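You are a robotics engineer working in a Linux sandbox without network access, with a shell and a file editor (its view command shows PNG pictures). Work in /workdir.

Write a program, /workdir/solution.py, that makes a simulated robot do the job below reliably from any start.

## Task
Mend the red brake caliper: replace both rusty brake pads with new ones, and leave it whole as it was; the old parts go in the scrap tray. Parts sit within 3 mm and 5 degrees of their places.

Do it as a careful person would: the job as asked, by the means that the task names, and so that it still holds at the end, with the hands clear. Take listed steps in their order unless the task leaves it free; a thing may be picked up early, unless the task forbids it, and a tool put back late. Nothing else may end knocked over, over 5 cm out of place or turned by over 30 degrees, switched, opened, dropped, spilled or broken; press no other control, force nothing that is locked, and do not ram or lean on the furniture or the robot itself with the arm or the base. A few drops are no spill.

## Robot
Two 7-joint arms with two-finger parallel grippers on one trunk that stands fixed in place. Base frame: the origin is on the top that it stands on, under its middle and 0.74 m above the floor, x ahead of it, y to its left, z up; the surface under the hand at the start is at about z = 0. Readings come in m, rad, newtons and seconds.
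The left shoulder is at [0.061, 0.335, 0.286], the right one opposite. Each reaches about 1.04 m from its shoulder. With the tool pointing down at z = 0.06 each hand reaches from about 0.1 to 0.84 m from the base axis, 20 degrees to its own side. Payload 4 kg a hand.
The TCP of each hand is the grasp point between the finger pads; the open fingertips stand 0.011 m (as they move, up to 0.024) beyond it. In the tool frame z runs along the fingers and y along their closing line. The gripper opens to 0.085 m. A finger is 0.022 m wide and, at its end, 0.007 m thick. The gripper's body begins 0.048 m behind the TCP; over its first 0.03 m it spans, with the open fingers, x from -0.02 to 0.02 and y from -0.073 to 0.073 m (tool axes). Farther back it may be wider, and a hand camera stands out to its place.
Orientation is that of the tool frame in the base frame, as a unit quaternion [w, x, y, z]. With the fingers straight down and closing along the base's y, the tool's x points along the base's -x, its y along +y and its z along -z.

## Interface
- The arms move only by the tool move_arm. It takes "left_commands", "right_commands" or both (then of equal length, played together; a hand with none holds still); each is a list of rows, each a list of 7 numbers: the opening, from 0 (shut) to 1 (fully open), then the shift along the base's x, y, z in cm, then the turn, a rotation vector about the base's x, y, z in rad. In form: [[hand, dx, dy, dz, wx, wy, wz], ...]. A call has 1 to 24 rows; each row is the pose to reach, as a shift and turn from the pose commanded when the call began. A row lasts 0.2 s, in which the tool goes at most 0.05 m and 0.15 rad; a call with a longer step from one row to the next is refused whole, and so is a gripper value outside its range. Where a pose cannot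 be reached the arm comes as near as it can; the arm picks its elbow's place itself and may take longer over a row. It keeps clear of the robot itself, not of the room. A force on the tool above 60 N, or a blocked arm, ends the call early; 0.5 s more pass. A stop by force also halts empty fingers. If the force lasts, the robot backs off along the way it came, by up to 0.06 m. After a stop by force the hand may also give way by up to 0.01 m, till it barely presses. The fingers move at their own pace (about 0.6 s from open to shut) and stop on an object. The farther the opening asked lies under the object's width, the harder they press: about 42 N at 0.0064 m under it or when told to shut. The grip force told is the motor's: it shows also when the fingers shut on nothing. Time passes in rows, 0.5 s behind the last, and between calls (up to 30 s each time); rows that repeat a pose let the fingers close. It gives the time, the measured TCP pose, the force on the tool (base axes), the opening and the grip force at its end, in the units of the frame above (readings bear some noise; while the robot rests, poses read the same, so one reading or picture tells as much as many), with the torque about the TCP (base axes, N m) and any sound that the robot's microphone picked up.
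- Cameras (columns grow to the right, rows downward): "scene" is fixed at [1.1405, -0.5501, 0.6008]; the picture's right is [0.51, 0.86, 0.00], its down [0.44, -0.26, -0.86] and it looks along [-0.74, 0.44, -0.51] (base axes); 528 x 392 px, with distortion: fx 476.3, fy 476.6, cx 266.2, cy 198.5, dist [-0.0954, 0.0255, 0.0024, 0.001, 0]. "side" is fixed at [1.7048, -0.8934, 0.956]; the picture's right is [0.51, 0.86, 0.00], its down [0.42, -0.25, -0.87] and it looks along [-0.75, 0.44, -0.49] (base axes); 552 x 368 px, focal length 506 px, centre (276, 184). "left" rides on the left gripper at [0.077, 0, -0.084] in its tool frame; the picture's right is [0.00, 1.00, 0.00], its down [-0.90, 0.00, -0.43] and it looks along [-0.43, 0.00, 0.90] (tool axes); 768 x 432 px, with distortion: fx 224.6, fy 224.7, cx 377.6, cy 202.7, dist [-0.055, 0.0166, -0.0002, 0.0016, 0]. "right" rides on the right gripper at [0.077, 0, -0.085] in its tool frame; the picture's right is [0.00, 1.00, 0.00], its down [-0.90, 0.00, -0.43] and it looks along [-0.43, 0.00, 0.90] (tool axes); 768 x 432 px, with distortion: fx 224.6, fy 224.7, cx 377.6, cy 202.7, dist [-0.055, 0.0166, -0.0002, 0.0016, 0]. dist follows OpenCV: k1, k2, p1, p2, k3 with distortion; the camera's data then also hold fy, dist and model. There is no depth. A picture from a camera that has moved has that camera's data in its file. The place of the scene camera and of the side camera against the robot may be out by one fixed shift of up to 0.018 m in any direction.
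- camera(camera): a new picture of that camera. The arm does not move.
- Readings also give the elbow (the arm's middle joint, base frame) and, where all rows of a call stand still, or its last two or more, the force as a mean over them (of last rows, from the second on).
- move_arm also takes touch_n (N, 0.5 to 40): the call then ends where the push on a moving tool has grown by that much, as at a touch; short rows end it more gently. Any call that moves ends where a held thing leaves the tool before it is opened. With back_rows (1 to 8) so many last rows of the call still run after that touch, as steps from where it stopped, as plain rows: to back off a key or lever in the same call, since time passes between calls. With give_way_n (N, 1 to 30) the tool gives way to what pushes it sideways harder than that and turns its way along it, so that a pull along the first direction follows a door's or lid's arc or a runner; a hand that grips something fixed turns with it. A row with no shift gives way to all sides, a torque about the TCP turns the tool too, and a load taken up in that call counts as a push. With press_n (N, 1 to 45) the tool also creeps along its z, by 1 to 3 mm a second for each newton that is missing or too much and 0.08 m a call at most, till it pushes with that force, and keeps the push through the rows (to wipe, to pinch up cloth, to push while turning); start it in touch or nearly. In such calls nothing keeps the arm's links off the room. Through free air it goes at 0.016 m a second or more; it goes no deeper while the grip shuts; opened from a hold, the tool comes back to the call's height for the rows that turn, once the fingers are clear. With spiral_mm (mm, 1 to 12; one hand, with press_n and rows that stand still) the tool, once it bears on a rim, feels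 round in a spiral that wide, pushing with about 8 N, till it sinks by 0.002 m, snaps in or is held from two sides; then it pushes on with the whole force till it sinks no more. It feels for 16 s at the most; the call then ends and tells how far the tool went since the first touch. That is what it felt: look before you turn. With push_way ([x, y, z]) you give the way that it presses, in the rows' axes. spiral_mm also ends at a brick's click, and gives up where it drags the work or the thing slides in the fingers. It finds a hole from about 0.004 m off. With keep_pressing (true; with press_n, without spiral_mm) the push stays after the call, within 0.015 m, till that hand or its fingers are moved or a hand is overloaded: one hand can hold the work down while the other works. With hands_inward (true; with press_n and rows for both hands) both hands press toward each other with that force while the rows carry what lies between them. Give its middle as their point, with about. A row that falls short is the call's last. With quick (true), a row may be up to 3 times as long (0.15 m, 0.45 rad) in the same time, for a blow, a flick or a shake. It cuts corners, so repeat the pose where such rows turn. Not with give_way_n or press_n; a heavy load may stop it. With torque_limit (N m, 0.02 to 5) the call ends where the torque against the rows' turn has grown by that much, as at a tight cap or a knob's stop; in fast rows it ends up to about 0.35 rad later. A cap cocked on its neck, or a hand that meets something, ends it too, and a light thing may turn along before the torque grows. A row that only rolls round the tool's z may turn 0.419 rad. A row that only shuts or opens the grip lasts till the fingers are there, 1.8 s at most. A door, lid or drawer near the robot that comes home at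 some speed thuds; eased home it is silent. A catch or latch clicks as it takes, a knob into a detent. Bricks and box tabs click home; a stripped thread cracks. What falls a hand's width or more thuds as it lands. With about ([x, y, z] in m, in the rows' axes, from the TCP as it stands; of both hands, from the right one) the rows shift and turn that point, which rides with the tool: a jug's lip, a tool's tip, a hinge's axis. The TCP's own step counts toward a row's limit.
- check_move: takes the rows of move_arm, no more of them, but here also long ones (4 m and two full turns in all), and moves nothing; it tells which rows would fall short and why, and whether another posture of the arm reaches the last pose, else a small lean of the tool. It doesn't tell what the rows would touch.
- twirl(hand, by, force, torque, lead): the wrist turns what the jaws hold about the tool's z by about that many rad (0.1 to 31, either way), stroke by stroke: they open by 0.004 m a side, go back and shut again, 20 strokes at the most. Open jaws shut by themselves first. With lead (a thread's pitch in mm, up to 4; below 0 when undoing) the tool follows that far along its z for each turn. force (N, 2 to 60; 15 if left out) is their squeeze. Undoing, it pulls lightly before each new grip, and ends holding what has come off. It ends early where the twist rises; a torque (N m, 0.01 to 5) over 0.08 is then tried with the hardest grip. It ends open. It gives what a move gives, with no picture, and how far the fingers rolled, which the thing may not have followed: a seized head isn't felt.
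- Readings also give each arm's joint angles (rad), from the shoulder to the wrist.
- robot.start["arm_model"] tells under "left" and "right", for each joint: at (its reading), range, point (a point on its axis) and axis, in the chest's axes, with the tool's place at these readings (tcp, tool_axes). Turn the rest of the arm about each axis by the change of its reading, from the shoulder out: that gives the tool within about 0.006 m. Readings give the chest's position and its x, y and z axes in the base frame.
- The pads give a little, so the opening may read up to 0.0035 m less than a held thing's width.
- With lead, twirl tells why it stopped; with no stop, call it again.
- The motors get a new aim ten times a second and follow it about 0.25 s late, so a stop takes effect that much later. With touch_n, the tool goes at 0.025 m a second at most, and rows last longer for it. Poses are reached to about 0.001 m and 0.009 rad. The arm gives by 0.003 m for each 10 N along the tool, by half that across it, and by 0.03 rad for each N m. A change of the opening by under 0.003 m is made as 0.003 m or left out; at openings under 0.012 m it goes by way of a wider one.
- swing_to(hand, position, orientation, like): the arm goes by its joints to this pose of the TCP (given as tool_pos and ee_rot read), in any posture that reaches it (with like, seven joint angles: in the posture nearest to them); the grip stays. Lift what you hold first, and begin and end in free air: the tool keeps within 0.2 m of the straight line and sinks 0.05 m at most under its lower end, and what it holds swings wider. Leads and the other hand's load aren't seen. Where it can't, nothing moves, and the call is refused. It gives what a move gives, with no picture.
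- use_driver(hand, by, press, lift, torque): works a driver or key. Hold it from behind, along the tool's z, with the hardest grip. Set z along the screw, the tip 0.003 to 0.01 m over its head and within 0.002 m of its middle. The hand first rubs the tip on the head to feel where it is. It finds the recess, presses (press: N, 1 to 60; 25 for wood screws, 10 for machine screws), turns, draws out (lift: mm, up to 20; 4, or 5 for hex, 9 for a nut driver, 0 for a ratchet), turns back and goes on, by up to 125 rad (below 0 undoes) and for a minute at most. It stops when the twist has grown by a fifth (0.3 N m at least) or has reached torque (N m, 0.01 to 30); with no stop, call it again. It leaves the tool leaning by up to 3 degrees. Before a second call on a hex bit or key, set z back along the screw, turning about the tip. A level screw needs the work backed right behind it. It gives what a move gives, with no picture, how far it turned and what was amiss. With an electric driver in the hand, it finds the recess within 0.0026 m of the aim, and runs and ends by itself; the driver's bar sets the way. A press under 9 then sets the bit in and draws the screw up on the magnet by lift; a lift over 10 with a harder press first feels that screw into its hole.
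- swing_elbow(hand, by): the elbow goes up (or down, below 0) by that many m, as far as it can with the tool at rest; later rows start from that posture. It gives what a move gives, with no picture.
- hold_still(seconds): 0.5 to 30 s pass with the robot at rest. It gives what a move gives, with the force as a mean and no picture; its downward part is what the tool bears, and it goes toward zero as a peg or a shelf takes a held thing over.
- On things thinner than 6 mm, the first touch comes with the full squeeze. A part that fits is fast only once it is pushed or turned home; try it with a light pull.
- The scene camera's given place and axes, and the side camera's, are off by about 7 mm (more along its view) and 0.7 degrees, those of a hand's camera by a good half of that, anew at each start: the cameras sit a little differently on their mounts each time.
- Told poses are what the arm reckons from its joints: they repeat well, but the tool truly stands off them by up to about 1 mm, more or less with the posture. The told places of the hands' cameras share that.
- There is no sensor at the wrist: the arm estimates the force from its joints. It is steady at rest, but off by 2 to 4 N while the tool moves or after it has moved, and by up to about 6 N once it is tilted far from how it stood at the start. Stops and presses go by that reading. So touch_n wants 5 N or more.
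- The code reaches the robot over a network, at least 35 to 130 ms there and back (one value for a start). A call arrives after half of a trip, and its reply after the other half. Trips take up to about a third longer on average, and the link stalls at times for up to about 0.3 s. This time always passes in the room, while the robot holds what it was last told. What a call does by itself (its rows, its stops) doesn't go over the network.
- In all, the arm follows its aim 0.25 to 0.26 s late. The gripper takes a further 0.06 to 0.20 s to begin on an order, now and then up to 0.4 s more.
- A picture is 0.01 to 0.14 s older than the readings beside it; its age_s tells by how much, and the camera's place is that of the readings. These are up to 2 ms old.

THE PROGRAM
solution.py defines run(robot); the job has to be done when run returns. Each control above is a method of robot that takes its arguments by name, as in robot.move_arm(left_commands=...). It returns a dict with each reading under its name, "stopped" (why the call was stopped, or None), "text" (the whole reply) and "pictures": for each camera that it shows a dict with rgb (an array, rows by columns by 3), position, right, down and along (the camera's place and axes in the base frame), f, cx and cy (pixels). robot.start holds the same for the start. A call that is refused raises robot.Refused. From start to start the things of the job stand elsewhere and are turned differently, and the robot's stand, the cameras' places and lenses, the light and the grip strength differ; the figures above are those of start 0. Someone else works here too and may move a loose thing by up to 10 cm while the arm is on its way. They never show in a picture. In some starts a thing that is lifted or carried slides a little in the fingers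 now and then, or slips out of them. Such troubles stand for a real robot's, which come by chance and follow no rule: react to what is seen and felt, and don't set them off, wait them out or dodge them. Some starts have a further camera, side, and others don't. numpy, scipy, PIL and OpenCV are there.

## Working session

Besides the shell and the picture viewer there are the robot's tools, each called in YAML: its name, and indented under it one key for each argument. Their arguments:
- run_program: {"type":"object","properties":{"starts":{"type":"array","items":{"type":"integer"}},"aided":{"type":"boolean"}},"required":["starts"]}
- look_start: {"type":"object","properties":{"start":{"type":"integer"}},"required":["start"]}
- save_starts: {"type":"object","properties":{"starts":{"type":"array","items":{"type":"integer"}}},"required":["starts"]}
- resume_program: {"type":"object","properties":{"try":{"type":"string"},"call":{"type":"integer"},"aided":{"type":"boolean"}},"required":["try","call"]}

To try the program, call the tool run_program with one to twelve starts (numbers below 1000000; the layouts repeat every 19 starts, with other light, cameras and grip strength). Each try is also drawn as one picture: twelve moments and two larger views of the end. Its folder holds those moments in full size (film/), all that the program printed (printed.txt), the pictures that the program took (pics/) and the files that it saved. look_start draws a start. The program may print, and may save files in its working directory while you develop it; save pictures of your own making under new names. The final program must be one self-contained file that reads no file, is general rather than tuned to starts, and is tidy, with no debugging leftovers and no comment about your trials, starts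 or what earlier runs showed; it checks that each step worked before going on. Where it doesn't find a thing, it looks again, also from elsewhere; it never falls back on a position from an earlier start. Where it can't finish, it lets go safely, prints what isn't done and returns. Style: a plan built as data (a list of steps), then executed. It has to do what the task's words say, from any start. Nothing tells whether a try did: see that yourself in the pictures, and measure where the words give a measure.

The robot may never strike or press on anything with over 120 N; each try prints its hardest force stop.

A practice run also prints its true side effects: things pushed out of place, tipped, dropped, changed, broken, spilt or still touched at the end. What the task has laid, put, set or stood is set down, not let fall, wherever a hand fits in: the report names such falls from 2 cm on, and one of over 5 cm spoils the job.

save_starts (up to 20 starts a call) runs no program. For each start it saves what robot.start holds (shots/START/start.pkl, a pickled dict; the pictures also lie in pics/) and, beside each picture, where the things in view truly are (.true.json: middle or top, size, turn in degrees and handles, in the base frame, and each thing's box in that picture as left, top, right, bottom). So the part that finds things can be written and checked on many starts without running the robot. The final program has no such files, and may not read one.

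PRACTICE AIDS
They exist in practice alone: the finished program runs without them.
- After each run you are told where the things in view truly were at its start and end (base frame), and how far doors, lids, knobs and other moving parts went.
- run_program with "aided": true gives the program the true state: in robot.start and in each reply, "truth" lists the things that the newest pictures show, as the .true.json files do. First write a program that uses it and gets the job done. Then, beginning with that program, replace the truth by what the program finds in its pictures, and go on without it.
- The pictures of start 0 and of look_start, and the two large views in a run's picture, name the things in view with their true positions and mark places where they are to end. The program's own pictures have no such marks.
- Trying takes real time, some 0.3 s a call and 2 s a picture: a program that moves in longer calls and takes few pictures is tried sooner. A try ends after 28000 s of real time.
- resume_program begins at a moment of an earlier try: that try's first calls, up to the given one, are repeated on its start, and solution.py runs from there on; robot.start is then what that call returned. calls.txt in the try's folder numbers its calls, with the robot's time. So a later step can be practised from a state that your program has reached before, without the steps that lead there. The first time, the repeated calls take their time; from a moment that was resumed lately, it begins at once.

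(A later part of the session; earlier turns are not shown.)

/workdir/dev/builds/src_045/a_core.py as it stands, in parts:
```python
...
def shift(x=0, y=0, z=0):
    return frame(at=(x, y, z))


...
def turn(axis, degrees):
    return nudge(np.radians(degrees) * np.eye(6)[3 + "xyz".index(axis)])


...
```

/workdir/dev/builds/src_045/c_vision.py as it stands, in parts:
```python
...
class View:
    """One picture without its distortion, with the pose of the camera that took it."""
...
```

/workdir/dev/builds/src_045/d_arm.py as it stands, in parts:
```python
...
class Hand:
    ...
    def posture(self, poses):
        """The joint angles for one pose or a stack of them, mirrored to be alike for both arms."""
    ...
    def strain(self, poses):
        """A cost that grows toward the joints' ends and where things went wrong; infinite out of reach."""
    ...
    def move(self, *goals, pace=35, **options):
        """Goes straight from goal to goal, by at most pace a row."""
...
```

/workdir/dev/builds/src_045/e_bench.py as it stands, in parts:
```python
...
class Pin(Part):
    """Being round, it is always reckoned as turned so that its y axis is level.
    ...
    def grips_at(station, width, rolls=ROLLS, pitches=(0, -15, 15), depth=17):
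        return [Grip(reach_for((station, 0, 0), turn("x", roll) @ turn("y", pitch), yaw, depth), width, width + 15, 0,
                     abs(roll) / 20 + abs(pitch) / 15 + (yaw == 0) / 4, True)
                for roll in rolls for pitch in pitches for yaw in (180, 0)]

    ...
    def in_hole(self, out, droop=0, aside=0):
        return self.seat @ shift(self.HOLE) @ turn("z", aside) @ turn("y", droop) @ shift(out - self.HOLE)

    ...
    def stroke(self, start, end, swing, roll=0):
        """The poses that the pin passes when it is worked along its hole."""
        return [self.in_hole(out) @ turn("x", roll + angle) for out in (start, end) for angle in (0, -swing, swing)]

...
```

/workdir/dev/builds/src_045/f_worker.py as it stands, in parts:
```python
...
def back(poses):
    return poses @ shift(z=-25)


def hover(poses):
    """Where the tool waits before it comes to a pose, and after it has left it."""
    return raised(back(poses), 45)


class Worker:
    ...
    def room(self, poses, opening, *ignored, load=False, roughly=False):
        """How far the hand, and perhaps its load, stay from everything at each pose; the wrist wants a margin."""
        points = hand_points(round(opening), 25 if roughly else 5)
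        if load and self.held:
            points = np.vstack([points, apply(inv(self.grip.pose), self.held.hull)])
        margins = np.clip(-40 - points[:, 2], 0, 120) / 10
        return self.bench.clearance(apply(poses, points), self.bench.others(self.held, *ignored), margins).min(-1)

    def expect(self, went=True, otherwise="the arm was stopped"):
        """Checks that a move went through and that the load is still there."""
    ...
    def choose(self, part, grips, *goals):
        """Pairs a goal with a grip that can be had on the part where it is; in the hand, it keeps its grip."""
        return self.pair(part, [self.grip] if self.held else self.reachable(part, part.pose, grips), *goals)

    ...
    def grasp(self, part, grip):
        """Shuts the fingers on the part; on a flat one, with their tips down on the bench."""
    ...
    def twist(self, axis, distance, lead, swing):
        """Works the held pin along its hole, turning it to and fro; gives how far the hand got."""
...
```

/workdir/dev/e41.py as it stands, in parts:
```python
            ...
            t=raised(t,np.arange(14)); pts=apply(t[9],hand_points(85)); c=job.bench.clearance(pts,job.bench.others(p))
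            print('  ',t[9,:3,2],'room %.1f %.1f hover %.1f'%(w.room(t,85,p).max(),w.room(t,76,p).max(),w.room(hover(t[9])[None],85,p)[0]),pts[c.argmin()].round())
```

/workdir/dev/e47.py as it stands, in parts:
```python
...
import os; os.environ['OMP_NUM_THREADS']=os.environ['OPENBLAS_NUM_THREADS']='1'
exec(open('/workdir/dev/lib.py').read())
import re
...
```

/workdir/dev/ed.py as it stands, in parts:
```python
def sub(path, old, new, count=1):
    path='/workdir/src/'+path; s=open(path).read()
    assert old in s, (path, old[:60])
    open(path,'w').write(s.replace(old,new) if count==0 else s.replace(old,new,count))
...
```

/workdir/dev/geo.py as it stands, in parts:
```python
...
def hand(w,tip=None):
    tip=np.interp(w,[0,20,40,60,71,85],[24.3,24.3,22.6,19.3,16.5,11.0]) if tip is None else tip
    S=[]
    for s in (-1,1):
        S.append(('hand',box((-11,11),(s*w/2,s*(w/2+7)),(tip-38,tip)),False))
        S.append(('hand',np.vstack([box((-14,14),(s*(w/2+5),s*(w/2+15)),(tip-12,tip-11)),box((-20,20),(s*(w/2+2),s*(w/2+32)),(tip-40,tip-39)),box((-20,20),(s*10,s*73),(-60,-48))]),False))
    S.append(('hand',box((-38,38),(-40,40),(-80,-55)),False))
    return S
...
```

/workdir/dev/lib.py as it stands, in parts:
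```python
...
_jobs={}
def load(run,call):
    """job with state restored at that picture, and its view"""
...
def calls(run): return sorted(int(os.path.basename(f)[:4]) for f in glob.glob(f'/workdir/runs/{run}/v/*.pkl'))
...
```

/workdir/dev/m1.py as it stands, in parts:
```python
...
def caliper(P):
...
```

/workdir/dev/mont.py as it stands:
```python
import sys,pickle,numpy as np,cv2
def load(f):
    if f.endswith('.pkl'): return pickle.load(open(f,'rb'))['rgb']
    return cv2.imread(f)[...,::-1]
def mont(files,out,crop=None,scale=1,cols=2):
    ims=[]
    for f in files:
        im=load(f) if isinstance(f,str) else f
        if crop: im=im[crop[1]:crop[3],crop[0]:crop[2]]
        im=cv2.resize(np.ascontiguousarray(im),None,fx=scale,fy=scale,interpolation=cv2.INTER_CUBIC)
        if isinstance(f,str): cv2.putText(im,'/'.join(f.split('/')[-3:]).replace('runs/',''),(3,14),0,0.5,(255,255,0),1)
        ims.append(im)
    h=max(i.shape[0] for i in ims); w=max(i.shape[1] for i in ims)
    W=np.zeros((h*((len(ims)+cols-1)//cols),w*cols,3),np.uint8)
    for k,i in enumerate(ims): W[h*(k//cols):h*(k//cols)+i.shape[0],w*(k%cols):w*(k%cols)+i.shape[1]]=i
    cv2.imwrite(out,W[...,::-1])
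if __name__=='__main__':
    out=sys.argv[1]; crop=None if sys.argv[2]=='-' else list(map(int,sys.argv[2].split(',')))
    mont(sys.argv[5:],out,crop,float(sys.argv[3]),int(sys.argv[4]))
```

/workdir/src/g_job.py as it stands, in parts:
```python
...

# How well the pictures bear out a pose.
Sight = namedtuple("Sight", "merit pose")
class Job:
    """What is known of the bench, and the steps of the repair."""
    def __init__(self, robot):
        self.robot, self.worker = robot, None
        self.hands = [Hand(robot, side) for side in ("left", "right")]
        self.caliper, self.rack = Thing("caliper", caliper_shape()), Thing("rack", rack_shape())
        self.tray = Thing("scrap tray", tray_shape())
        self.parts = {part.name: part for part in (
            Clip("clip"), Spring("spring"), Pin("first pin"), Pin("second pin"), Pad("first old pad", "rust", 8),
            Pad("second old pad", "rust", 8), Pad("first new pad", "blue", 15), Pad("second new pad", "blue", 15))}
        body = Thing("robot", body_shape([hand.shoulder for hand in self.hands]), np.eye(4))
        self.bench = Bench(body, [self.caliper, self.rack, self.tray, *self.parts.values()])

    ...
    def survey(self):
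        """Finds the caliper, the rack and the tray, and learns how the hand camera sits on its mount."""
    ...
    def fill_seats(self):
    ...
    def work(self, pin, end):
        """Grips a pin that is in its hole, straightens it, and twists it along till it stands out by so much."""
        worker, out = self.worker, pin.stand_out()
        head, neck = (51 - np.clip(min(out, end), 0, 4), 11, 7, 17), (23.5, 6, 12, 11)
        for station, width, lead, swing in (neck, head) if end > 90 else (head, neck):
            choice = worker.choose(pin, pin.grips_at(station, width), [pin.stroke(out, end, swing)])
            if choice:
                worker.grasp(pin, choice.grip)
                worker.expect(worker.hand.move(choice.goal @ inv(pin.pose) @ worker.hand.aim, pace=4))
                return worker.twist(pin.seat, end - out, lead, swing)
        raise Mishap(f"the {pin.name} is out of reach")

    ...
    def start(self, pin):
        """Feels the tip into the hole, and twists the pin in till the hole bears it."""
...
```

View /workdir/runs/046_start2034/film.png

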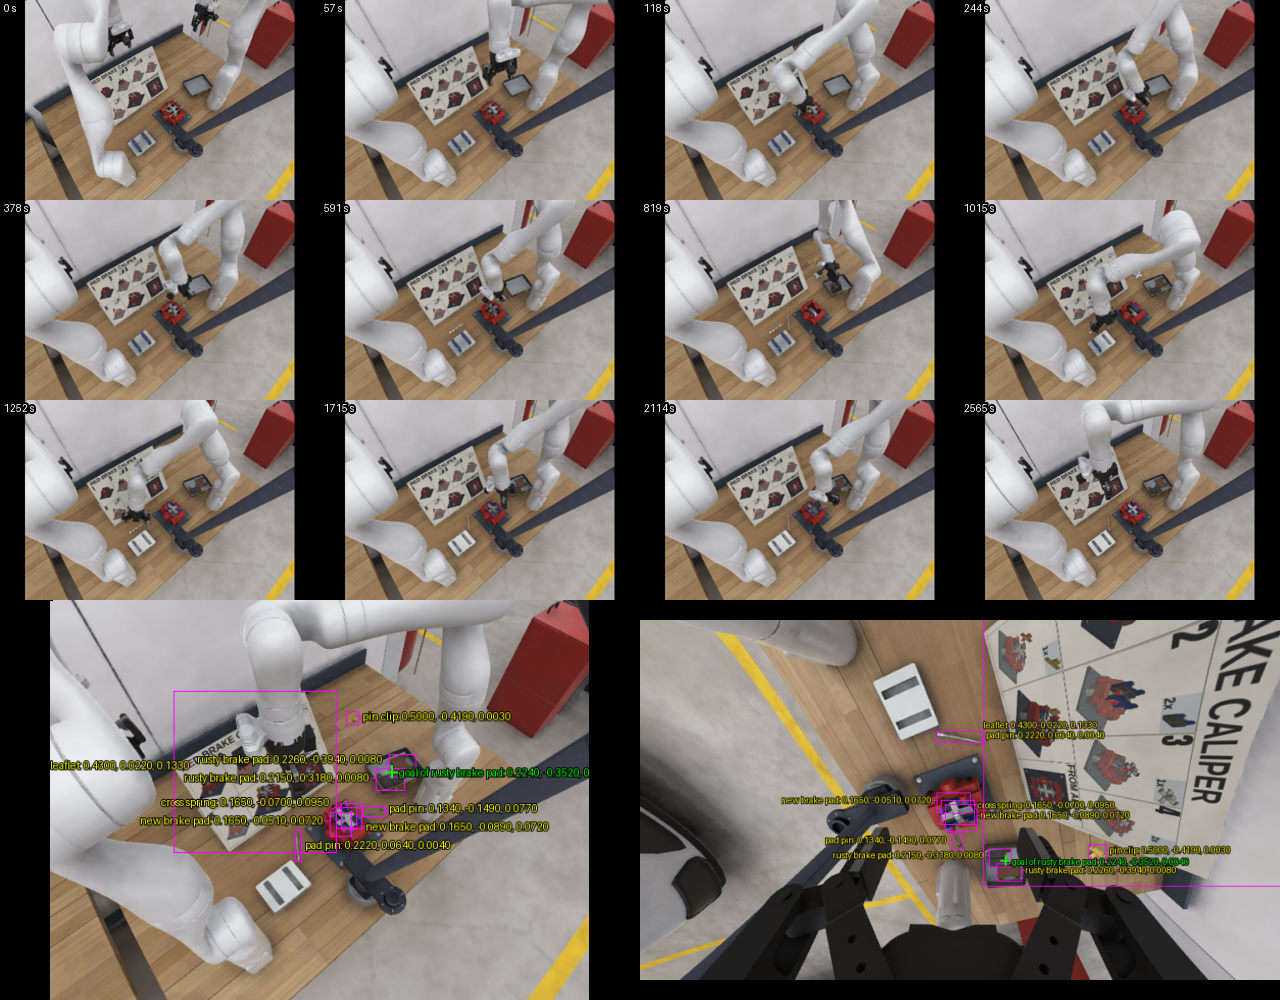

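```bash
cd /workdir && cat dev/lib.py; sed -n 1,75p src/c_vision.py; ls shots | head -50 | tr '\n' ' '; ls runs/046_start2029/pics/*.png | xargs -n1 basename | head -24 | tr '\n' ' '
```

```text
import pickle,glob,json,time,sys,os
for _f in sorted(glob.glob('/workdir/src/*.py')): exec(compile(open(_f).read(),_f,'exec'))
np.set_printoptions(precision=2,suppress=True,linewidth=170)
exec(open('/workdir/dev/mont.py').read().split('if __name__')[0])
class H_: pass
def V(f,lens=None,wood=None):
    p=pickle.load(open(f,'rb')); h=H_(); h.pose=frame(p['tR'],1e3*np.array(p['tp'])); h.width=p['width']*1e3
    v=View(p,h); v.truth=p['truth']['things'] if isinstance(p['truth'],dict) else p['truth']; v.tool=h.pose; v.name=f
    if lens is not None: v.pose=v.pose@lens
    v.white=v.wood() if wood is None else wood; v.tones=v.tones-v.white
    return v
def true_caliper(s):
    s%=19
    return shift(530,135)@turn('z',180) if s in (6,8,9,12,16,18) else shift(165,-70)@turn('z',-90) if s in (1,15) else shift(470,-135)
def seated(C,new=False):
    P=lambda:pad_shape('blue',15) if new else pad_shape('rust',8)
    return [Thing('pad',P(),C@shift(-26,0,40)),Thing('pad',P(),C@shift(26,0,40)@turn('z',180)),Thing('spring',spring_shape(),C@shift(z=84)),
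      Thing('pin',pin_shape(),C@shift(2,-27.5,96)),Thing('pin',pin_shape(),C@shift(2,27.5,96)),Thing('clip',clip_shape(),C@shift(-41,0,106))]
def draw(v,things,others=(),crop=None,scale=2,around=None,half=60):
    if around is not None:
        u=np.clip(v.project(around)[0],half,v.size-half).astype(int); crop=(u[0]-half,u[1]-half,u[0]+half,u[1]+half)
    crop=crop or (0,0,*v.size)
    im=cv2.resize(np.clip(v.rgb[crop[1]:crop[3],crop[0]:crop[2]],0,255).astype(np.uint8),None,fx=scale,fy=scale,interpolation=cv2.INTER_CUBIC)
    for t in things:
        for u in v.outline(t,[o for o in [*things,*others] if o is not t])[1]: cv2.circle(im,tuple(np.round(((u-crop[:2]+0.5)*scale-0.5)*4).astype(int).tolist()),2,(0,255,0),-1,shift=2)
    return im
def err(A,B): return gap(B,A)*[1,1,1,57.3,57.3,57.3]

class FakeRobot:
    Refused=Exception
    def __init__(s,start): s.start=start
_NAMES = {'clip': 'pin clip', 'spring': 'cross spring', 'pin': 'pad pin', 'old pad': 'rusty brake pad', 'new pad': 'new brake pad', 'scrap tray': 'scrap tray'}
_jobs={}
def load(run,call):
    """job with state restored at that picture, and its view"""
    p=pickle.load(open(f'/workdir/runs/{run}/v/{call:04d}.pkl','rb')); d=p['state']
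    if p['rgb'].ndim==1: p['rgb']=cv2.imdecode(p['rgb'],1)
    if run not in _jobs:
        if len(_jobs)>2: _jobs.clear()
        _jobs[run]=Job(FakeRobot(pickle.load(open([f for f in (f'/workdir/runs/{run}/start.pkl','/workdir/runs/028_start141/start.pkl') if os.path.exists(f)][0],'rb'))))
    job=_jobs[run]
    for t in job.bench.things: t.pose,t.seat=d['poses'].get(t.name,(t.pose,None))
    b=job.bench; b.wood=np.unpackbits(d['maps'][0]).reshape(b.free.shape)>0; b.bare=b.widen(b.wood,[t for t in (job.caliper,job.rack,job.tray) if t.pose is not None]); b.learn([])
    hand=[h for h in job.hands if h.side==d['side']][0]; w=job.worker=Worker(hand,b)
    w.lens,w.wood,hand.aim,hand.opening,w.held,w.grip=d['lens'],d['wood'],d['aim'],d['opening'],job.parts.get(d['held']),d['grip'] and Grip(*d['grip'])
    hand.pose,hand.width,hand.angles=d['pose'],d['width'],d['angles']; hand.text=''
    hand.picture=lambda:p
    v=w.picture(); v.truth=p['truth']; v.call=call
    return job,v
def calls(run): return sorted(int(os.path.basename(f)[:4]) for f in glob.glob(f'/workdir/runs/{run}/v/*.pkl'))
def true(v,part):
    name=[x for k,x in _NAMES.items() if part.name.endswith(k)][0]
    ts=[t for t in v.truth if t['name']==name]
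    return min(ts,key=lambda t:norm(1e3*np.array(t['centre'])-part.centre)) if ts else None


# --------------------------------------------------------------------------------------- vision

# Redness, blueness and brightness (logarithms, against the bench's wood): middle and tolerance.
PALETTE = {
    "wood": ((0, 0, 0), (0.09, 0.14, 1.2)),
    "red": ((0.85, 0.2, -0.7), (0.5, 0.35, 1.6)),
    "blue": ((-0.7, 0.9, -0.6), (0.45, 0.45, 1.4)),
    "rust": ((0.2, 0.08, -0.75), (0.18, 0.14, 0.9)),
    "gold": ((0.05, -0.55, -0.2), (0.3, 0.36, 1.8)),
    "slate": ((-0.3, 0.4, -0.6), (0.12, 0.13, 1.0)),
    "steel": ((-0.2, 0.29, 0.15), (0.14, 0.17, 1.3)),
    "pale": ((-0.2, 0.27, 0.25), (0.12, 0.15, 0.7)),
    "dark": ((-0.17, 0.26, -1.1), (0.16, 0.18, 1.0)),
}
UNEXPLAINED = 0.4

# How far a thing may shift along and turn about each axis in a fit.
FLAT = np.array([1, 1, 0, 0, 0, 0.02])
FREE = np.array([1, 1, 1, 0.02, 0.02, 0.02])
SLACK = np.array([0.5, 0.5, 0.5, 0.004, 0.004, 0.004])
ALONG = np.array([1, 0, 0, 0, 0, 0])


def tones(rgb):
    red, green, blue = np.moveaxis(np.log(np.maximum(rgb, 0) + 6), -1, 0)
    return np.stack([red - green, blue - green, green], -1)


def likeness(tone, colour):
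    middle, tolerance = np.float32(PALETTE[colour])
    return 1 / (1 + (((tone - middle) / tolerance) ** 2).sum(-1) ** 2)


def cast(things, origin, rays):
    """For each ray, the colour of the first solid that it meets and how many ray lengths away."""
    colour, depth = np.full(len(rays), "", "U8"), np.full(len(rays), np.inf)
    for thing in things:
        start, ways = apply(inv(thing.pose), origin), rays @ thing.pose[:3, :3]
        near = np.flatnonzero(norm(np.cross(ways, thing.middle - start), axis=1) < thing.radius * norm(ways, axis=1))
        for solid in thing.solids if len(near) else ():
            slope = ways[near] @ solid.planes[:, :3].T + 1e-12
            reach = -(solid.planes[:, :3] @ start + solid.planes[:, 3]) / slope
            enter = np.where(slope < 0, reach, -np.inf).max(1)
            hit = (0 < enter) & (enter < np.where(slope > 0, reach, np.inf).min(1)) & (enter < depth[near])
            colour[near[hit]], depth[near[hit]] = solid.colour, enter[hit]
    return colour, depth


class View:
    """One picture without its distortion, with the pose of the camera that took it."""

    def __init__(self, picture, hand=None):
        self.focal = np.array([picture["f"], picture.get("fy", picture["f"])])
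        self.centre = np.array([picture["cx"], picture["cy"]])
        self.size = np.array(picture["rgb"].shape[1::-1])
        matrix = np.vstack([np.c_[np.diag(self.focal), self.centre], [0, 0, 1]])
        maps = cv2.initUndistortRectifyMap(matrix, np.array(picture.get("dist", np.zeros(5)), float), None, matrix,
                                           self.size.tolist(), cv2.CV_32F)
        self.rgb = cv2.remap(picture["rgb"], *maps, cv2.INTER_CUBIC, borderMode=cv2.BORDER_REPLICATE).astype(np.float32)
        axes = Rotation.from_matrix(np.c_[picture["right"], picture["down"], picture["along"]]).as_matrix()
        self.pose = frame(axes, 1000 * np.array(picture["position"]))
        self.fingers = [Thing("hand", hand_shape(hand.width), hand.pose)] if hand else []
        self.tones = tones(cv2.GaussianBlur(self.rgb, (0, 0), 0.6))

    def wood(self):
        """The tone of the bench: the commonest among the warm ones."""
        tone = self.tones[::4, ::4].reshape(-1, 3)
        tone = tone[(tone[:, 0] < 0.45) & (tone[:, 1] > -0.6) & (tone[:, 2] > 4)]
        warmth = tone[:, 0] - tone[:, 1]
        wood = np.median(tone[warmth > np.percentile(warmth, 85)], 0)
        for _ in range(3):
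            wood = np.median(tone[likeness(tone - wood, "wood") > 0.5], 0)
        return wood
0 1 10 11 12 13 14 15 16 17 18 2 3 4 5 6 7 8 9 000_left.png 000_right.png 000_scene.png 000_side.png 003_scene.png 011_right.png 013_right.png 016_right.png 023_right.png 025_right.png 029_right.png 035_right.png 037_right.png 040_right.png 042_right.png 045_right.png 047_right.png 079_right.png 081_right.png 086_right.png 089_right.png 099_right.png 101_right.png 103_right.png xargs: basename: terminated by signal 13
```

save_starts:
  starts: [2029,2034,2010,2015]

```text
shots/2029: start.pkl, pics/000_scene.true.json, pics/000_right.true.json, pics/000_left.true.json, pics/000_side.true.json
shots/2034: start.pkl, pics/000_scene.true.json, pics/000_right.true.json, pics/000_left.true.json, pics/000_side.true.json
shots/2010: start.pkl, pics/000_scene.true.json, pics/000_right.true.json, pics/000_left.true.json, pics/000_side.true.json
shots/2015: start.pkl, pics/000_scene.true.json, pics/000_right.true.json, pics/000_left.true.json, pics/000_side.true.json
```

```bash
cd /workdir && sed -n 76,260p runs/046_start2029/calls.txt | awk '{printf "%s:%s%s ", $1,$2, substr($4,1,1)}'; echo; ls runs/046_start2029/pics/*.png | xargs -n1 basename | cut -c1-3 | sed -n 19,80p | tr '\n' ' '
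```

```text
76:215.7m 77:215.8c 78:219.6m 79:219.6c 80:223.4m 81:223.5c 82:227.2m 83:227.3c 84:230.9m 85:235.6m 86:240.2m 87:241.9m 88:242.0c 89:245.7m 90:245.8c 91:249.6m 92:249.6c 93:253.4m 94:253.5c 95:257.0m 96:261.7m 97:266.2m 98:268.0m 99:268.0c 100:271.8m 101:271.9c 102:275.7m 103:275.7c 104:279.5m 105:279.6c 106:283.2m 107:287.9m 108:292.4m 109:294.2m 110:294.3c 111:298.0m 112:298.1c 113:302.0m 114:302.0c 115:305.8m 116:305.9c 117:309.3m 118:314.0m 119:318.7m 120:320.4m 121:320.5c 122:324.3m 123:324.4c 124:328.1m 125:328.2c 126:332.0m 127:332.0c 128:335.5m 129:340.2m 130:344.8m 131:346.5m 132:346.6c 133:350.4m 134:350.4c 135:354.2m 136:354.3c 137:358.0m 138:358.1c 139:361.5m 140:366.2m 141:370.8m 142:372.5m 143:372.6c 144:376.3m 145:376.4c 146:380.2m 147:380.2c 148:384.0m 149:384.1c 150:387.8m 151:392.4m 152:397.0m 153:398.8m 154:398.8c 155:402.6m 156:402.6c 157:406.4m 158:406.5c 159:410.3m 160:410.3c 161:413.9m 162:418.6m 163:423.2m 164:425.0m 165:425.0c 166:428.8m 167:428.9c 168:432.6m 169:432.7c 170:436.5m 171:436.5c 172:440.3m 173:445.0m 174:449.5m 175:451.3m 176:451.3c 177:455.1m 178:455.2c 179:458.9m 180:459.0c 181:462.8m 182:462.9c 183:466.4m 184:471.1m 185:475.6m 186:477.4m 187:477.4c 188:481.3m 189:481.4c 190:485.2m 191:485.2c 192:489.0m 193:489.1c 194:492.5m 195:497.2m 196:501.8m 197:503.5m 198:503.6c 199:507.4m 200:507.4c 201:511.2m 202:511.2c 203:515.0m 204:515.1c 205:518.5m 206:523.2m 207:527.8m 208:529.5m 209:529.6c 210:533.4m 211:533.4c 212:537.2m 213:537.3c 214:541.0m 215:541.1c 216:544.7m 217:549.4m 218:553.9m 219:555.7m 220:555.7c 221:559.5m 222:559.6c 223:563.4m 224:563.4c 225:567.2m 226:567.3c 227:570.9m 228:575.6m 229:580.2m 230:581.9m 231:582.0c 232:586.0m 233:586.0c 234:589.8m 235:589.9c 236:593.6m 237:593.7c 238:597.2m 239:601.9m 240:606.5m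 241:608.3m 242:608.3c 243:612.1m 244:612.2c 245:616.0m 246:616.0c 247:619.8m 248:619.8c 249:623.3m 250:627.9m 251:632.5m 252:634.2m 253:634.3c 254:638.1m 255:638.1c 256:641.9m 257:642.0c 258:645.8m 259:645.8c 260:649.3m 
081 086 089 099 101 103 106 112 114 116 119 125 127 129 131 137 139 142 144 150 152 154 156 162 164 167 169 174 177 179 181 187 189 191 193 199 201 203 205 211 213 215 217 223 225 227 229 235 237 239 241 247 249 251 253 259 261 263 265 270 273 275 
```

View /workdir/runs/046_start2029/film.png

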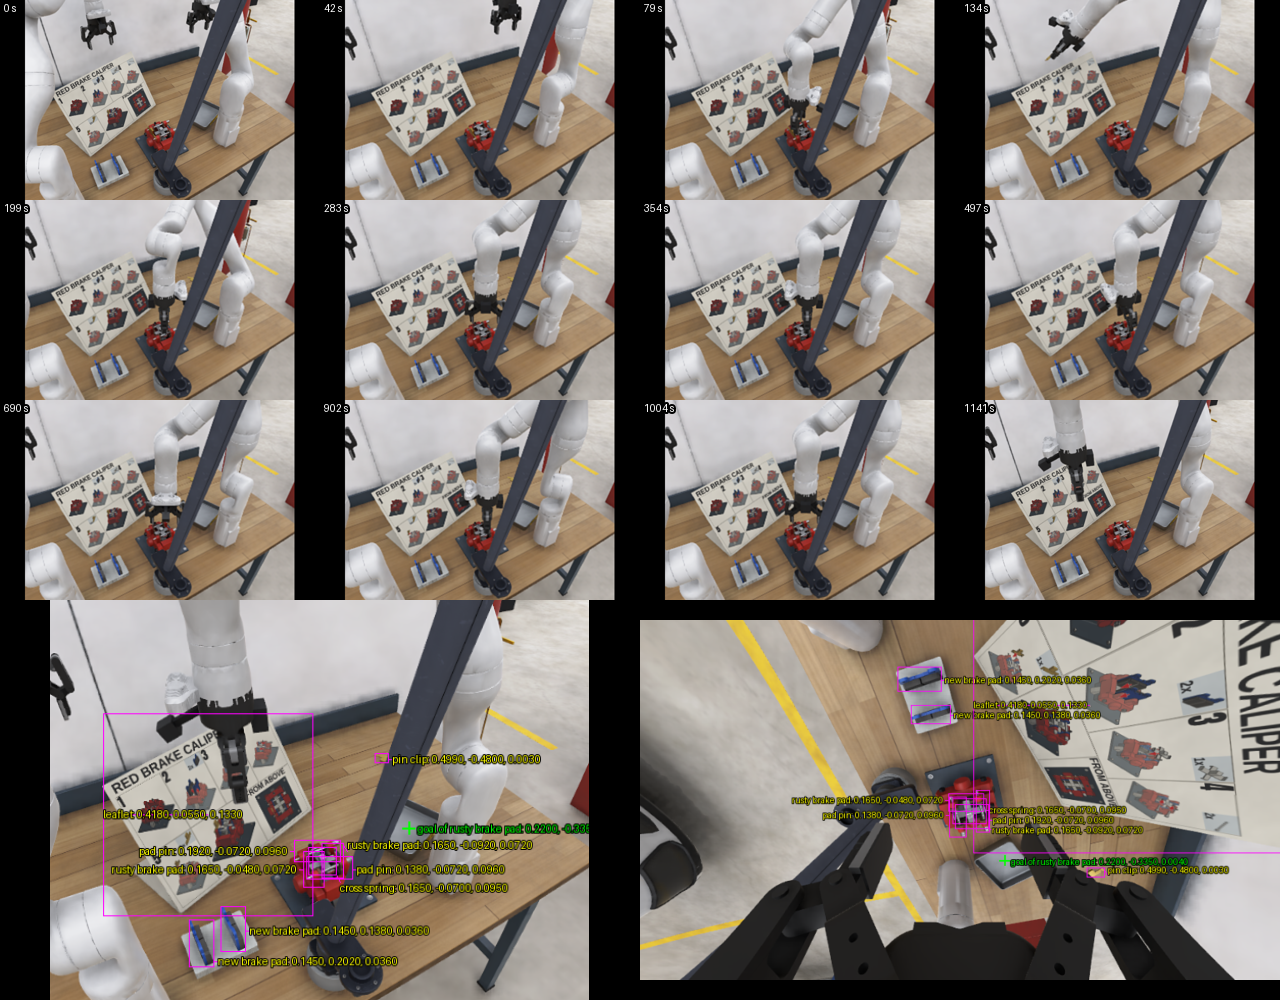

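```bash
cd /workdir && cat > dev/replay.py <<'EOF'
exec(open('/workdir/dev/lib.py').read())
class Tape:
    """Feeds a run's pictures back in order."""
    Refused=KeyError
    def __init__(s,run):
        s.start=pickle.load(open(f'/workdir/shots/{run.split("start")[1]}/start.pkl','rb'))
        s.files=sorted((f for f in glob.glob(f'/workdir/runs/{run}/pics/*.png') if '/000_' not in f),key=lambda f:int(os.path.basename(f).split('_')[0])); s.k=0
    def seek(s,n): s.k=[int(os.path.basename(f).split('_')[0]) for f in s.files].index(n)
    def camera(s,camera):
        f=s.files[s.k]; s.k+=1; assert camera in f,(camera,f)
        p=json.load(open(f[:-4]+'.json')); p['rgb']=cv2.imread(f)[...,::-1].copy()
        for h in s.job.hands:
            if h.side==camera: h.pose=h.aim=View(p).pose@inv(h.mount); h.angles=h.posture(h.pose)
        return {'pictures':{camera:p}}
def replay(run):
    tape=Tape(run); job=tape.job=Job(tape)
    for h in job.hands:
        def play(poses,h=h,**k): h.aim=h.pose=poses[-1]; h.angles=h.posture(h.pose); h.width=h.opening; return True
        h.play=play; h.swing=lambda g,play=play:play([g]); h.is_wound=lambda:False
    job.survey(); return job,tape
EOF
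cat > dev/e51.py <<'EOF'
exec(open('/workdir/dev/replay.py').read())
ims=[]
for run in sys.argv[1:]:
    job,tape=replay(run); w=job.worker; b=job.bench; pin=job.parts['first pin']
    print(run,tape.k,job.caliper.pose[:3,3],job.tray.pose[:3,3],job.rack.pose[:3,3],'shoulder',w.hand.shoulder)
    pickle.dump(dict(poses={t.name:(t.pose,getattr(t,'seat',None)) for t in b.things},wood=b.wood,bare=b.bare,lens=w.lens,tone=w.wood),open(f'/tmp/{run}.pkl','wb'))
    print(' choice',w.choose(pin,pin.grips_at(51,11),[pin.stroke(0,34,17)]) is not None)
    for g,(roll,pitch,yaw) in zip(pin.grips_at(51,11),itertools.product(Pin.ROLLS,(0,-15,15),(180,0))):
        t=pin.pose@g.pose; T=np.array(pin.stroke(0,34,17))@g.pose
        r=w.room(np.array([t]),g.opening,pin)[0]
        if r>0.3: print('  ',roll,pitch,yaw,'strain %.1f %.1f %.1f'%(w.hand.strain(t),w.hand.strain(hover(t)),w.hand.strain(T).max()),'room %.1f'%r,w.room(np.array([back(t),hover(t)]),g.opening,pin),w.room(T,g.width,pin))
    im=cv2.applyColorMap(np.uint8(b.hills/290*255)[190:340,100:300],cv2.COLORMAP_JET); ims.append(cv2.resize(im,None,fx=3,fy=3,interpolation=0)[::-1,::-1])
cv2.imwrite('/tmp/m%s.png'%sys.argv[1][-4:],np.hstack(ims))
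EOF
(python3 dev/e51.py 046_start2029 045_start2010 > /tmp/a.txt 2>&1 & python3 dev/e51.py 046_start2034 046_start2015 > /tmp/b.txt 2>&1; wait); cat /tmp/a.txt; grep -A1 start /tmp/b.txt
```

```text
046_start2029 11 [164.67 -69.89   0.  ] [ 218.1  -336.41    0.  ] [145.04 172.35   0.  ] shoulder [  60.3 -329.9  285.7]
 choice False
   0 0 180 strain 1.5 0.7 inf room 3.9 [14.32 17.67] [  2.39   2.1    2.1  -10.49  10.14 -26.1 ]
   0 0 0 strain 1.1 0.2 inf room 3.9 [14.32 28.  ] [ 2.39  2.1   2.1  12.96 16.33 -1.  ]
   0 -15 180 strain inf 1.2 inf room 4.8 [11.44 28.  ] [ 1.14  1.14  1.14 14.95 10.62  4.42]
   0 -15 0 strain 0.2 0.2 inf room 5.0 [11.44 28.  ] [ 1.59  1.59  1.59 20.32 13.08 20.32]
   -12 0 180 strain 0.4 0.0 inf room 3.1 [13.98 28.  ] [  2.1    0.77   2.3    4.13  13.5  -16.74]
   -12 0 0 strain 0.4 0.0 inf room 3.1 [13.98 28.  ] [ 2.1   1.39  2.3  18.69 13.5   7.19]
   -12 -15 180 strain 0.1 0.1 inf room 4.3 [11.56 28.  ] [ 1.14  0.9   1.14 13.15  5.33  9.73]
   -12 -15 0 strain 0.0 0.0 0.6 room 4.3 [11.56 28.  ] [ 1.59  0.04  1.59 16.02  5.94 20.32]
   -12 15 180 strain inf 0.8 inf room 2.9 [4.51 4.51] [  1.59   1.59 -11.93 -14.83   3.62 -39.53]
   -12 15 0 strain inf 0.8 inf room 2.9 [15.76 18.37] [  1.59   1.59  -8.15  -7.24  22.46 -37.16]
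   12 0 180 strain inf inf inf room 3.1 [8.24 8.24] [  2.1    2.28   2.1  -24.02  -4.13 -28.19]
   12 0 0 strain inf 1.1 inf room 3.1 [13.98 28.  ] [ 2.1   2.28  2.1   2.38 22.16 -1.44]
   12 -15 180 strain 1.6 inf inf room 4.0 [11.56 28.  ] [  1.14   1.14 -34.47   6.14  18.28 -12.9 ]
   12 -15 0 strain 0.7 0.8 inf room 5.0 [11.56 28.  ] [  1.59   1.59 -29.07  20.32  20.12 -12.9 ]
   -22 0 180 strain 0.0 0.0 inf room 3.1 [14.32 28.  ] [ 2.1  -2.51  2.28 13.5  13.5  -4.13]
   -22 0 0 strain 0.0 0.0 inf room 2.4 [14.15 28.  ] [ 2.1  -2.51  2.28 13.5  13.5  22.16]
   -22 15 180 strain inf 0.2 inf room 1.7 [15.52 20.05] [  1.59   0.43  -2.28  -2.65  12.43 -25.16]
   -22 15 0 strain inf 0.2 inf room 1.7 [16.17 28.  ] [  1.59   0.43   1.59  14.28  22.46 -20.09]
   22 0 180 strain inf inf inf room 3.1 [4.53 4.53] [  2.1    2.3    2.1  -28.09 -16.74 -27.7 ]
   22 0 0 strain inf inf inf room 3.1 [14.32 28.  ] [ 2.1   2.3   2.1  -4.34  7.19  1.1 ]
   -30 15 180 strain 0.5 0.0 inf room 1.7 [11.29 28.  ] [  1.59   1.59   1.59   4.51  19.21 -13.35]
   -30 15 0 strain 0.5 0.0 inf room 0.9 [11.08 28.  ] [ 1.59  1.59  1.59 22.46 22.46 -5.4 ]
   30 0 180 strain inf inf inf room 3.1 [5.02 5.02] [  2.1    2.1    2.1  -27.96 -24.45 -29.25]
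   30 0 0 strain inf inf inf room 3.1 [14.04 28.  ] [ 2.1   2.1   2.1  -1.91  1.71  4.03]
045_start2010 8 [164.79 -70.02   0.  ] [ 219.57 -335.48    0.  ] [145.07 171.76   0.  ] shoulder [  60.  -330.   285.9]
 choice True
   0 0 180 strain 1.6 0.7 inf room 3.9 [14.32 17.64] [  2.39   2.1    2.1  -10.62   9.68 -25.76]
   0 0 0 strain 1.1 0.2 inf room 3.9 [14.32 28.  ] [ 2.39  2.1   2.1  12.95 16.33 -0.64]
   0 -15 180 strain inf 1.2 inf room 4.8 [11.44 28.  ] [ 1.14  1.14  1.14 14.9  10.62  4.75]
   0 -15 0 strain 0.2 0.2 1.4 room 5.0 [11.44 28.  ] [ 1.59  1.59  1.59 20.32 13.08 20.32]
   -12 0 180 strain 0.4 0.0 inf room 3.1 [13.98 28.  ] [  2.1    0.77   2.3    3.91  13.5  -16.82]
   -12 0 0 strain 0.4 0.0 inf room 3.1 [13.98 28.  ] [ 2.1   1.39  2.3  18.69 13.5   7.47]
   -12 -15 180 strain 0.1 0.1 inf room 4.3 [11.56 28.  ] [ 1.14  0.9   1.14 13.15  5.33  9.72]
   -12 -15 0 strain 0.0 0.0 0.6 room 4.3 [11.56 28.  ] [ 1.59  0.04  1.59 16.02  5.94 20.32]
   -12 15 180 strain inf 0.8 inf room 2.9 [4.04 4.04] [  1.59   1.59 -12.01 -15.42   3.06 -40.02]
   -12 15 0 strain inf 0.8 inf room 2.9 [15.76 18.23] [  1.59   1.59  -7.89  -7.44  22.46 -37.26]
   12 0 180 strain inf inf inf room 3.1 [8.59 8.59] [  2.1    2.28   2.1  -23.74  -4.32 -27.47]
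   12 0 0 strain inf 1.1 inf room 3.1 [13.98 28.  ] [ 2.1   2.28  2.1   2.69 22.09 -1.  ]
   12 -15 180 strain 1.6 inf inf room 4.0 [11.56 28.  ] [  1.14   1.14 -34.43   6.43  18.28 -13.81]
   12 -15 0 strain 0.7 0.7 inf room 5.0 [11.56 28.  ] [  1.59   1.59 -29.2   20.32  20.12 -13.81]
   -22 0 180 strain 0.0 0.0 inf room 3.1 [14.32 28.  ] [ 2.1  -2.51  2.28 13.5  13.5  -4.32]
   -22 0 0 strain 0.0 0.0 inf room 2.4 [14.15 28.  ] [ 2.1  -2.51  2.28 13.5  13.5  22.09]
   -22 15 180 strain inf 0.3 inf room 1.7 [15.52 19.62] [  1.59   0.43  -2.44  -3.19  11.84 -25.71]
   -22 15 0 strain inf 0.3 inf room 1.7 [16.17 28.  ] [  1.59   0.43   1.59  14.05  22.46 -20.18]
   22 0 180 strain inf inf inf room 3.1 [5.19 5.19] [  2.1    2.3    2.1  -27.7  -16.82 -26.97]
   22 0 0 strain inf inf inf room 3.1 [14.32 28.  ] [ 2.1   2.3   2.1  -3.89  7.47  1.84]
   -30 15 180 strain 0.5 0.0 inf room 1.7 [11.29 28.  ] [  1.59   1.59   1.59   3.94  18.59 -13.94]
   -30 15 0 strain 0.5 0.0 inf room 0.9 [11.08 28.  ] [ 1.59  1.59  1.59 22.46 22.46 -5.61]
   30 0 180 strain inf inf inf room 3.1 [5.69 5.69] [  2.1    2.1    2.1  -27.57 -24.15 -28.83]
   30 0 0 strain inf inf inf room 3.1 [14.04 28.  ] [ 2.1   2.1   2.1  -1.45  2.02  4.86]
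046_start2034 11 [164.66 -69.99   0.  ] [ 220.87 -352.79    0.  ] [143.77 171.47  -0.  ] shoulder [  59.9 -330.1  285.8]
 choice True
--
046_start2015 11 [165.72 -69.56   0.  ] [ 225.88 -353.18    0.  ] [144.02 171.72   0.  ] shoulder [  60.13 -329.78  285.9 ]
 choice True
```

```bash
cd /workdir && cat > dev/e52.py <<'EOF'
# coverage of pin states: is there a choice for draw / insert?
exec(open('/workdir/dev/lib.py').read())
class Ok(Exception): pass
def ok(*a,**k): raise Ok
rng=np.random.default_rng(1)
for a in sys.argv[1:]:
    d=pickle.load(open(f'/workdir/runs/{a}/step0.pkl','rb')); _jobs.clear(); job,v=load(a,[c for c in calls(a) if c>d['calls']][1]); w=job.worker
    w.grasp=ok; w.go=ok; C=job.caliper.pose; t0=time.time()
    for name in ('first pin','second pin'):
        pin=job.parts[name]; bad={'draw':[], 'insert':[]}; n=0
        states=[(o,0,0) for o in (0,0,0,0,2,5,10,15,20,27,29,34,45,55,65,75,85)]+[(o,dr,s) for o,drs in((60,(4,)),(72,(6,10)),(78,(15,24)),(84,(25,36))) for dr in drs for s in (0,-dr/2,dr/2)]
        for st in states:
            for act in bad:
                job.caliper.pose=C@shift(*rng.uniform(-3,3,2))@turn('z',rng.uniform(-1,1)); job.fill_seats(); job.parts['clip'].pose=None
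                if (act=='draw')==(name=='second pin'): job.parts['first pin' if name=='second pin' else 'second pin'].pose=None
                pin.pose=pin.in_hole(*st); pin.pushed_from=np.inf
                for again in range(1+(act=='insert' and st[1]==0)):
                    if again: pin.pushed_from=st[0]
                    try: getattr(job,act)(pin); print('?',st)
                    except Ok: pass
                    except Mishap: bad[act].append((*st,again))
        print(a,name,len(states),bad,'%.0fs'%(time.time()-t0),flush=True)
EOF
(timeout 550 python3 dev/e52.py 026_start15 028_start133 > /tmp/a.txt 2>&1 & timeout 550 python3 dev/e52.py 027_start115 028_start139 > /tmp/b.txt 2>&1; wait); cat /tmp/a.txt /tmp/b.txt
```

```text
026_start15 first pin 38 {'draw': [(0, 0, 0, 0), (0, 0, 0, 0), (5, 0, 0, 0), (15, 0, 0, 0), (78, 24, -12.0, 0), (84, 25, -12.5, 0), (84, 36, 0, 0), (84, 36, -18.0, 0)], 'insert': [(2, 0, 0, 1), (20, 0, 0, 1), (34, 0, 0, 1), (78, 24, -12.0, 0), (84, 25, -12.5, 0), (84, 36, 0, 0), (84, 36, -18.0, 0)]} 8s
026_start15 second pin 38 {'draw': [(84, 25, -12.5, 0), (84, 36, -18.0, 0)], 'insert': [(78, 24, -12.0, 0), (84, 25, -12.5, 0), (84, 36, -18.0, 0)]} 15s
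028_start133 first pin 38 {'draw': [], 'insert': []} 2s
028_start133 second pin 38 {'draw': [], 'insert': []} 3s
027_start115 first pin 38 {'draw': [(0, 0, 0, 0), (5, 0, 0, 0), (15, 0, 0, 0), (78, 15, -7.5, 0), (78, 24, 0, 0), (78, 24, -12.0, 0), (84, 25, 0, 0), (84, 25, -12.5, 0), (84, 36, 0, 0), (84, 36, -18.0, 0)], 'insert': [(20, 0, 0, 1), (34, 0, 0, 1), (78, 24, 0, 0), (78, 24, -12.0, 0), (84, 25, 0, 0), (84, 25, -12.5, 0), (84, 36, 0, 0), (84, 36, -18.0, 0)]} 9s
027_start115 second pin 38 {'draw': [(78, 24, 0, 0), (78, 24, -12.0, 0), (84, 25, 0, 0), (84, 25, -12.5, 0), (84, 36, 0, 0), (84, 36, -18.0, 0)], 'insert': [(78, 24, 0, 0), (78, 24, -12.0, 0), (84, 25, 0, 0), (84, 25, -12.5, 0), (84, 36, 0, 0), (84, 36, -18.0, 0)]} 17s
028_start139 first pin 38 {'draw': [], 'insert': []} 2s
028_start139 second pin 38 {'draw': [], 'insert': []} 4s
```

```bash
cd /workdir && python3 - <<'EOF'
exec(open('/workdir/dev/ed.py').read())
sub('g_job.py','''        for station, width, lead, swing in (neck, head) if end > 90 else (head, neck):
            choice = worker.choose(pin, pin.grips_at(station, width), [pin.stroke(out, end, swing)])
            if choice:
                worker.grasp(pin, choice.grip)
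                worker.expect(worker.hand.move(choice.goal @ inv(pin.pose) @ worker.hand.aim, pace=4))
                return worker.twist(pin.seat, end - out, lead, swing)
''','''        holds = (neck, head) if end > 90 else (head, neck)
        for lean, (station, width, lead, swing), share in itertools.product((15, 45), holds, (1, 0.7, 0.45)):
            grips = pin.grips_at(station, width, pitches=range(-lean, lean + 1, 15))
            choice = worker.choose(pin, grips, [pin.stroke(out, end, share * swing)])
            if choice:
                worker.grasp(pin, choice.grip)
                worker.expect(worker.hand.move(choice.goal @ inv(pin.pose) @ worker.hand.aim, pace=4))
                return worker.twist(pin.seat, end - out, lead, share * swing)
''')
EOF
(timeout 550 python3 dev/e52.py 026_start15 028_start133 > /tmp/a.txt 2>&1 & timeout 550 python3 dev/e52.py 027_start115 028_start139 > /tmp/b.txt 2>&1; wait); cat /tmp/a.txt /tmp/b.txt
```

```text
026_start15 first pin 38 {'draw': [(84, 36, -18.0, 0)], 'insert': [(78, 24, -12.0, 0), (84, 36, -18.0, 0)]} 11s
026_start15 second pin 38 {'draw': [], 'insert': []} 19s
028_start133 first pin 38 {'draw': [], 'insert': []} 2s
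028_start133 second pin 38 {'draw': [], 'insert': []} 3s
027_start115 first pin 38 {'draw': [(84, 36, -18.0, 0)], 'insert': [(78, 24, -12.0, 0), (84, 36, -18.0, 0)]} 12s
027_start115 second pin 38 {'draw': [], 'insert': []} 23s
028_start139 first pin 38 {'draw': [], 'insert': []} 2s
028_start139 second pin 38 {'draw': [], 'insert': []} 4s
```

```bash
cd /workdir && cat > dev/e53.py <<'EOF'
exec(open('/workdir/dev/lib.py').read())
a='027_start115'
d=pickle.load(open(f'/workdir/runs/{a}/step0.pkl','rb')); job,v=load(a,[c for c in calls(a) if c>d['calls']][1]); w=job.worker
pin=job.parts['first pin']; job.parts['clip'].pose=job.parts['second pin'].pose=None
for st in (78,24,-12),(84,36,-18):
  pin.pose=pin.in_hole(*st); print(st)
  for station,width in (47,11),(23.5,6):
    P=range(-60,16,15)
    for g,(roll,pitch,yaw) in zip(pin.grips_at(station,width,pitches=P),itertools.product(Pin.ROLLS,P,(180,0))):
        t=pin.pose@g.pose; T=np.array(pin.stroke(st[0],st[0]-30,7))@g.pose
        r=w.room(np.array([t]),g.opening,pin)[0]
        if np.isfinite(w.hand.strain(t)) and roll<=0 and yaw==0: print('  ',station,roll,pitch,yaw,'strain %.1f %.1f %.1f'%(w.hand.strain(t),w.hand.strain(hover(t)),w.hand.strain(T).max()),'room %.1f'%r,w.room(np.array([back(t),hover(t)]),g.opening,pin).round(),w.room(T,g.width,pin).round())
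EOF
python3 dev/e53.py
```

```text
(78, 24, -12)
   47 0 -60 0 strain 0.2 0.2 0.5 room -6.6 [-6. 24.] [-11. -14.  -9. -11. -11. -11.]
   47 0 -45 0 strain 0.6 0.2 0.5 room -5.0 [15. 28.] [-3. -2. -4. -4. -3. -5.]
   47 -12 -60 0 strain 0.1 0.1 0.3 room -7.8 [-5. 19.] [-15. -12. -13. -10.  -8. -11.]
   47 -12 -45 0 strain 0.3 0.0 0.2 room -7.3 [10. 28.] [-2. -2. -3. -3. -2. -3.]
   47 -22 -60 0 strain 0.0 0.0 0.2 room -9.8 [-4. 17.] [-13. -13. -15.  -8.  -8.  -9.]
   47 -22 -45 0 strain 0.1 0.0 0.1 room -6.1 [ 6. 28.] [-3. -2. -2. -3. -3. -2.]
   47 -30 -60 0 strain 0.0 0.0 0.1 room -8.2 [-3. 18.] [-12. -14. -14.  -8.  -7.  -8.]
   47 -30 -45 0 strain 0.0 0.0 0.1 room -3.8 [ 3. 28.] [-3. -5. -3. -3. -5. -3.]
   47 -30 -30 0 strain 0.7 0.1 0.0 room 8.1 [28. 28.] [-4. -3. -1.  6.  1.  9.]
   23.5 0 -60 0 strain 0.2 0.2 0.5 room -8.7 [ 1. 28.] [-13. -13. -12. -13. -13. -13.]
   23.5 0 -45 0 strain 0.2 0.2 0.5 room 4.0 [17. 28.] [-3. -3. -4.  2.  2.  2.]
   23.5 -12 -60 0 strain 0.1 0.1 0.3 room -5.8 [ 2. 28.] [-12. -11. -13.  -9.  -7. -13.]
   23.5 -12 -45 0 strain 0.0 0.0 0.3 room 5.1 [18. 28.] [-3. -3. -3. -1. -3.  2.]
   23.5 -22 -60 0 strain 0.0 0.0 0.2 room -2.9 [-1. 28.] [-12. -12. -12.  -7.  -7.  -7.]
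   23.5 -22 -45 0 strain 0.0 0.0 0.1 room 1.0 [15. 28.] [-3. -3. -3. -3. -3. -3.]
   23.5 -22 -30 0 strain 0.7 0.1 0.0 room 15.1 [28. 28.] [10.  5. 14. -1. -3.  6.]
   23.5 -30 -60 0 strain 0.0 0.0 0.2 room -5.0 [-4. 23.] [-12.  -9. -12.  -7.  -8.  -7.]
   23.5 -30 -45 0 strain 0.0 0.0 0.1 room -1.6 [11. 28.] [-3. -4. -3. -3. -4. -3.]
   23.5 -30 -30 0 strain 0.3 0.0 0.0 room 12.7 [24. 28.] [ 4.  1.  9. -3. -4. -2.]
(84, 36, -18)
   47 0 -60 0 strain 0.3 0.1 0.5 room -4.1 [-4. 28.] [-10. -14. -13. -13. -13. -12.]
   47 -12 -60 0 strain 0.2 0.0 0.3 room -3.9 [-4. 28.] [-15. -12. -13. -12. -11. -13.]
   47 -22 -60 0 strain 0.1 0.0 0.2 room -5.5 [-7. 27.] [-13. -13. -15. -12. -12. -12.]
   47 -30 -60 0 strain 0.0 0.0 0.1 room -8.0 [-8. 24.] [-12. -13. -14. -12.  -9. -12.]
   47 -30 -45 0 strain 0.9 0.3 0.0 room -7.7 [10. 28.] [-2. -5. -3. -3. -4. -3.]
   23.5 0 -60 0 strain 0.1 0.1 0.5 room -6.0 [ 3. 27.] [-10. -12.  -9.  -8.  -8.  -8.]
   23.5 -12 -60 0 strain 0.0 0.0 0.3 room -6.3 [ 6. 26.] [-13. -14. -11.  -8. -10.  -8.]
   23.5 -22 -60 0 strain 0.0 0.0 0.2 room -2.7 [ 5. 25.] [-14. -14. -15. -10. -12.  -9.]
   23.5 -22 -45 0 strain 0.8 0.1 0.1 room 3.9 [17. 28.] [-9. -9. -9. -3. -3. -3.]
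   23.5 -30 -60 0 strain 0.0 0.0 0.2 room -3.4 [-0. 23.] [-14. -14. -14. -12. -12. -11.]
   23.5 -30 -45 0 strain 0.4 0.0 0.1 room 3.9 [13. 28.] [-9. -9. -9. -3. -4. -3.]
```

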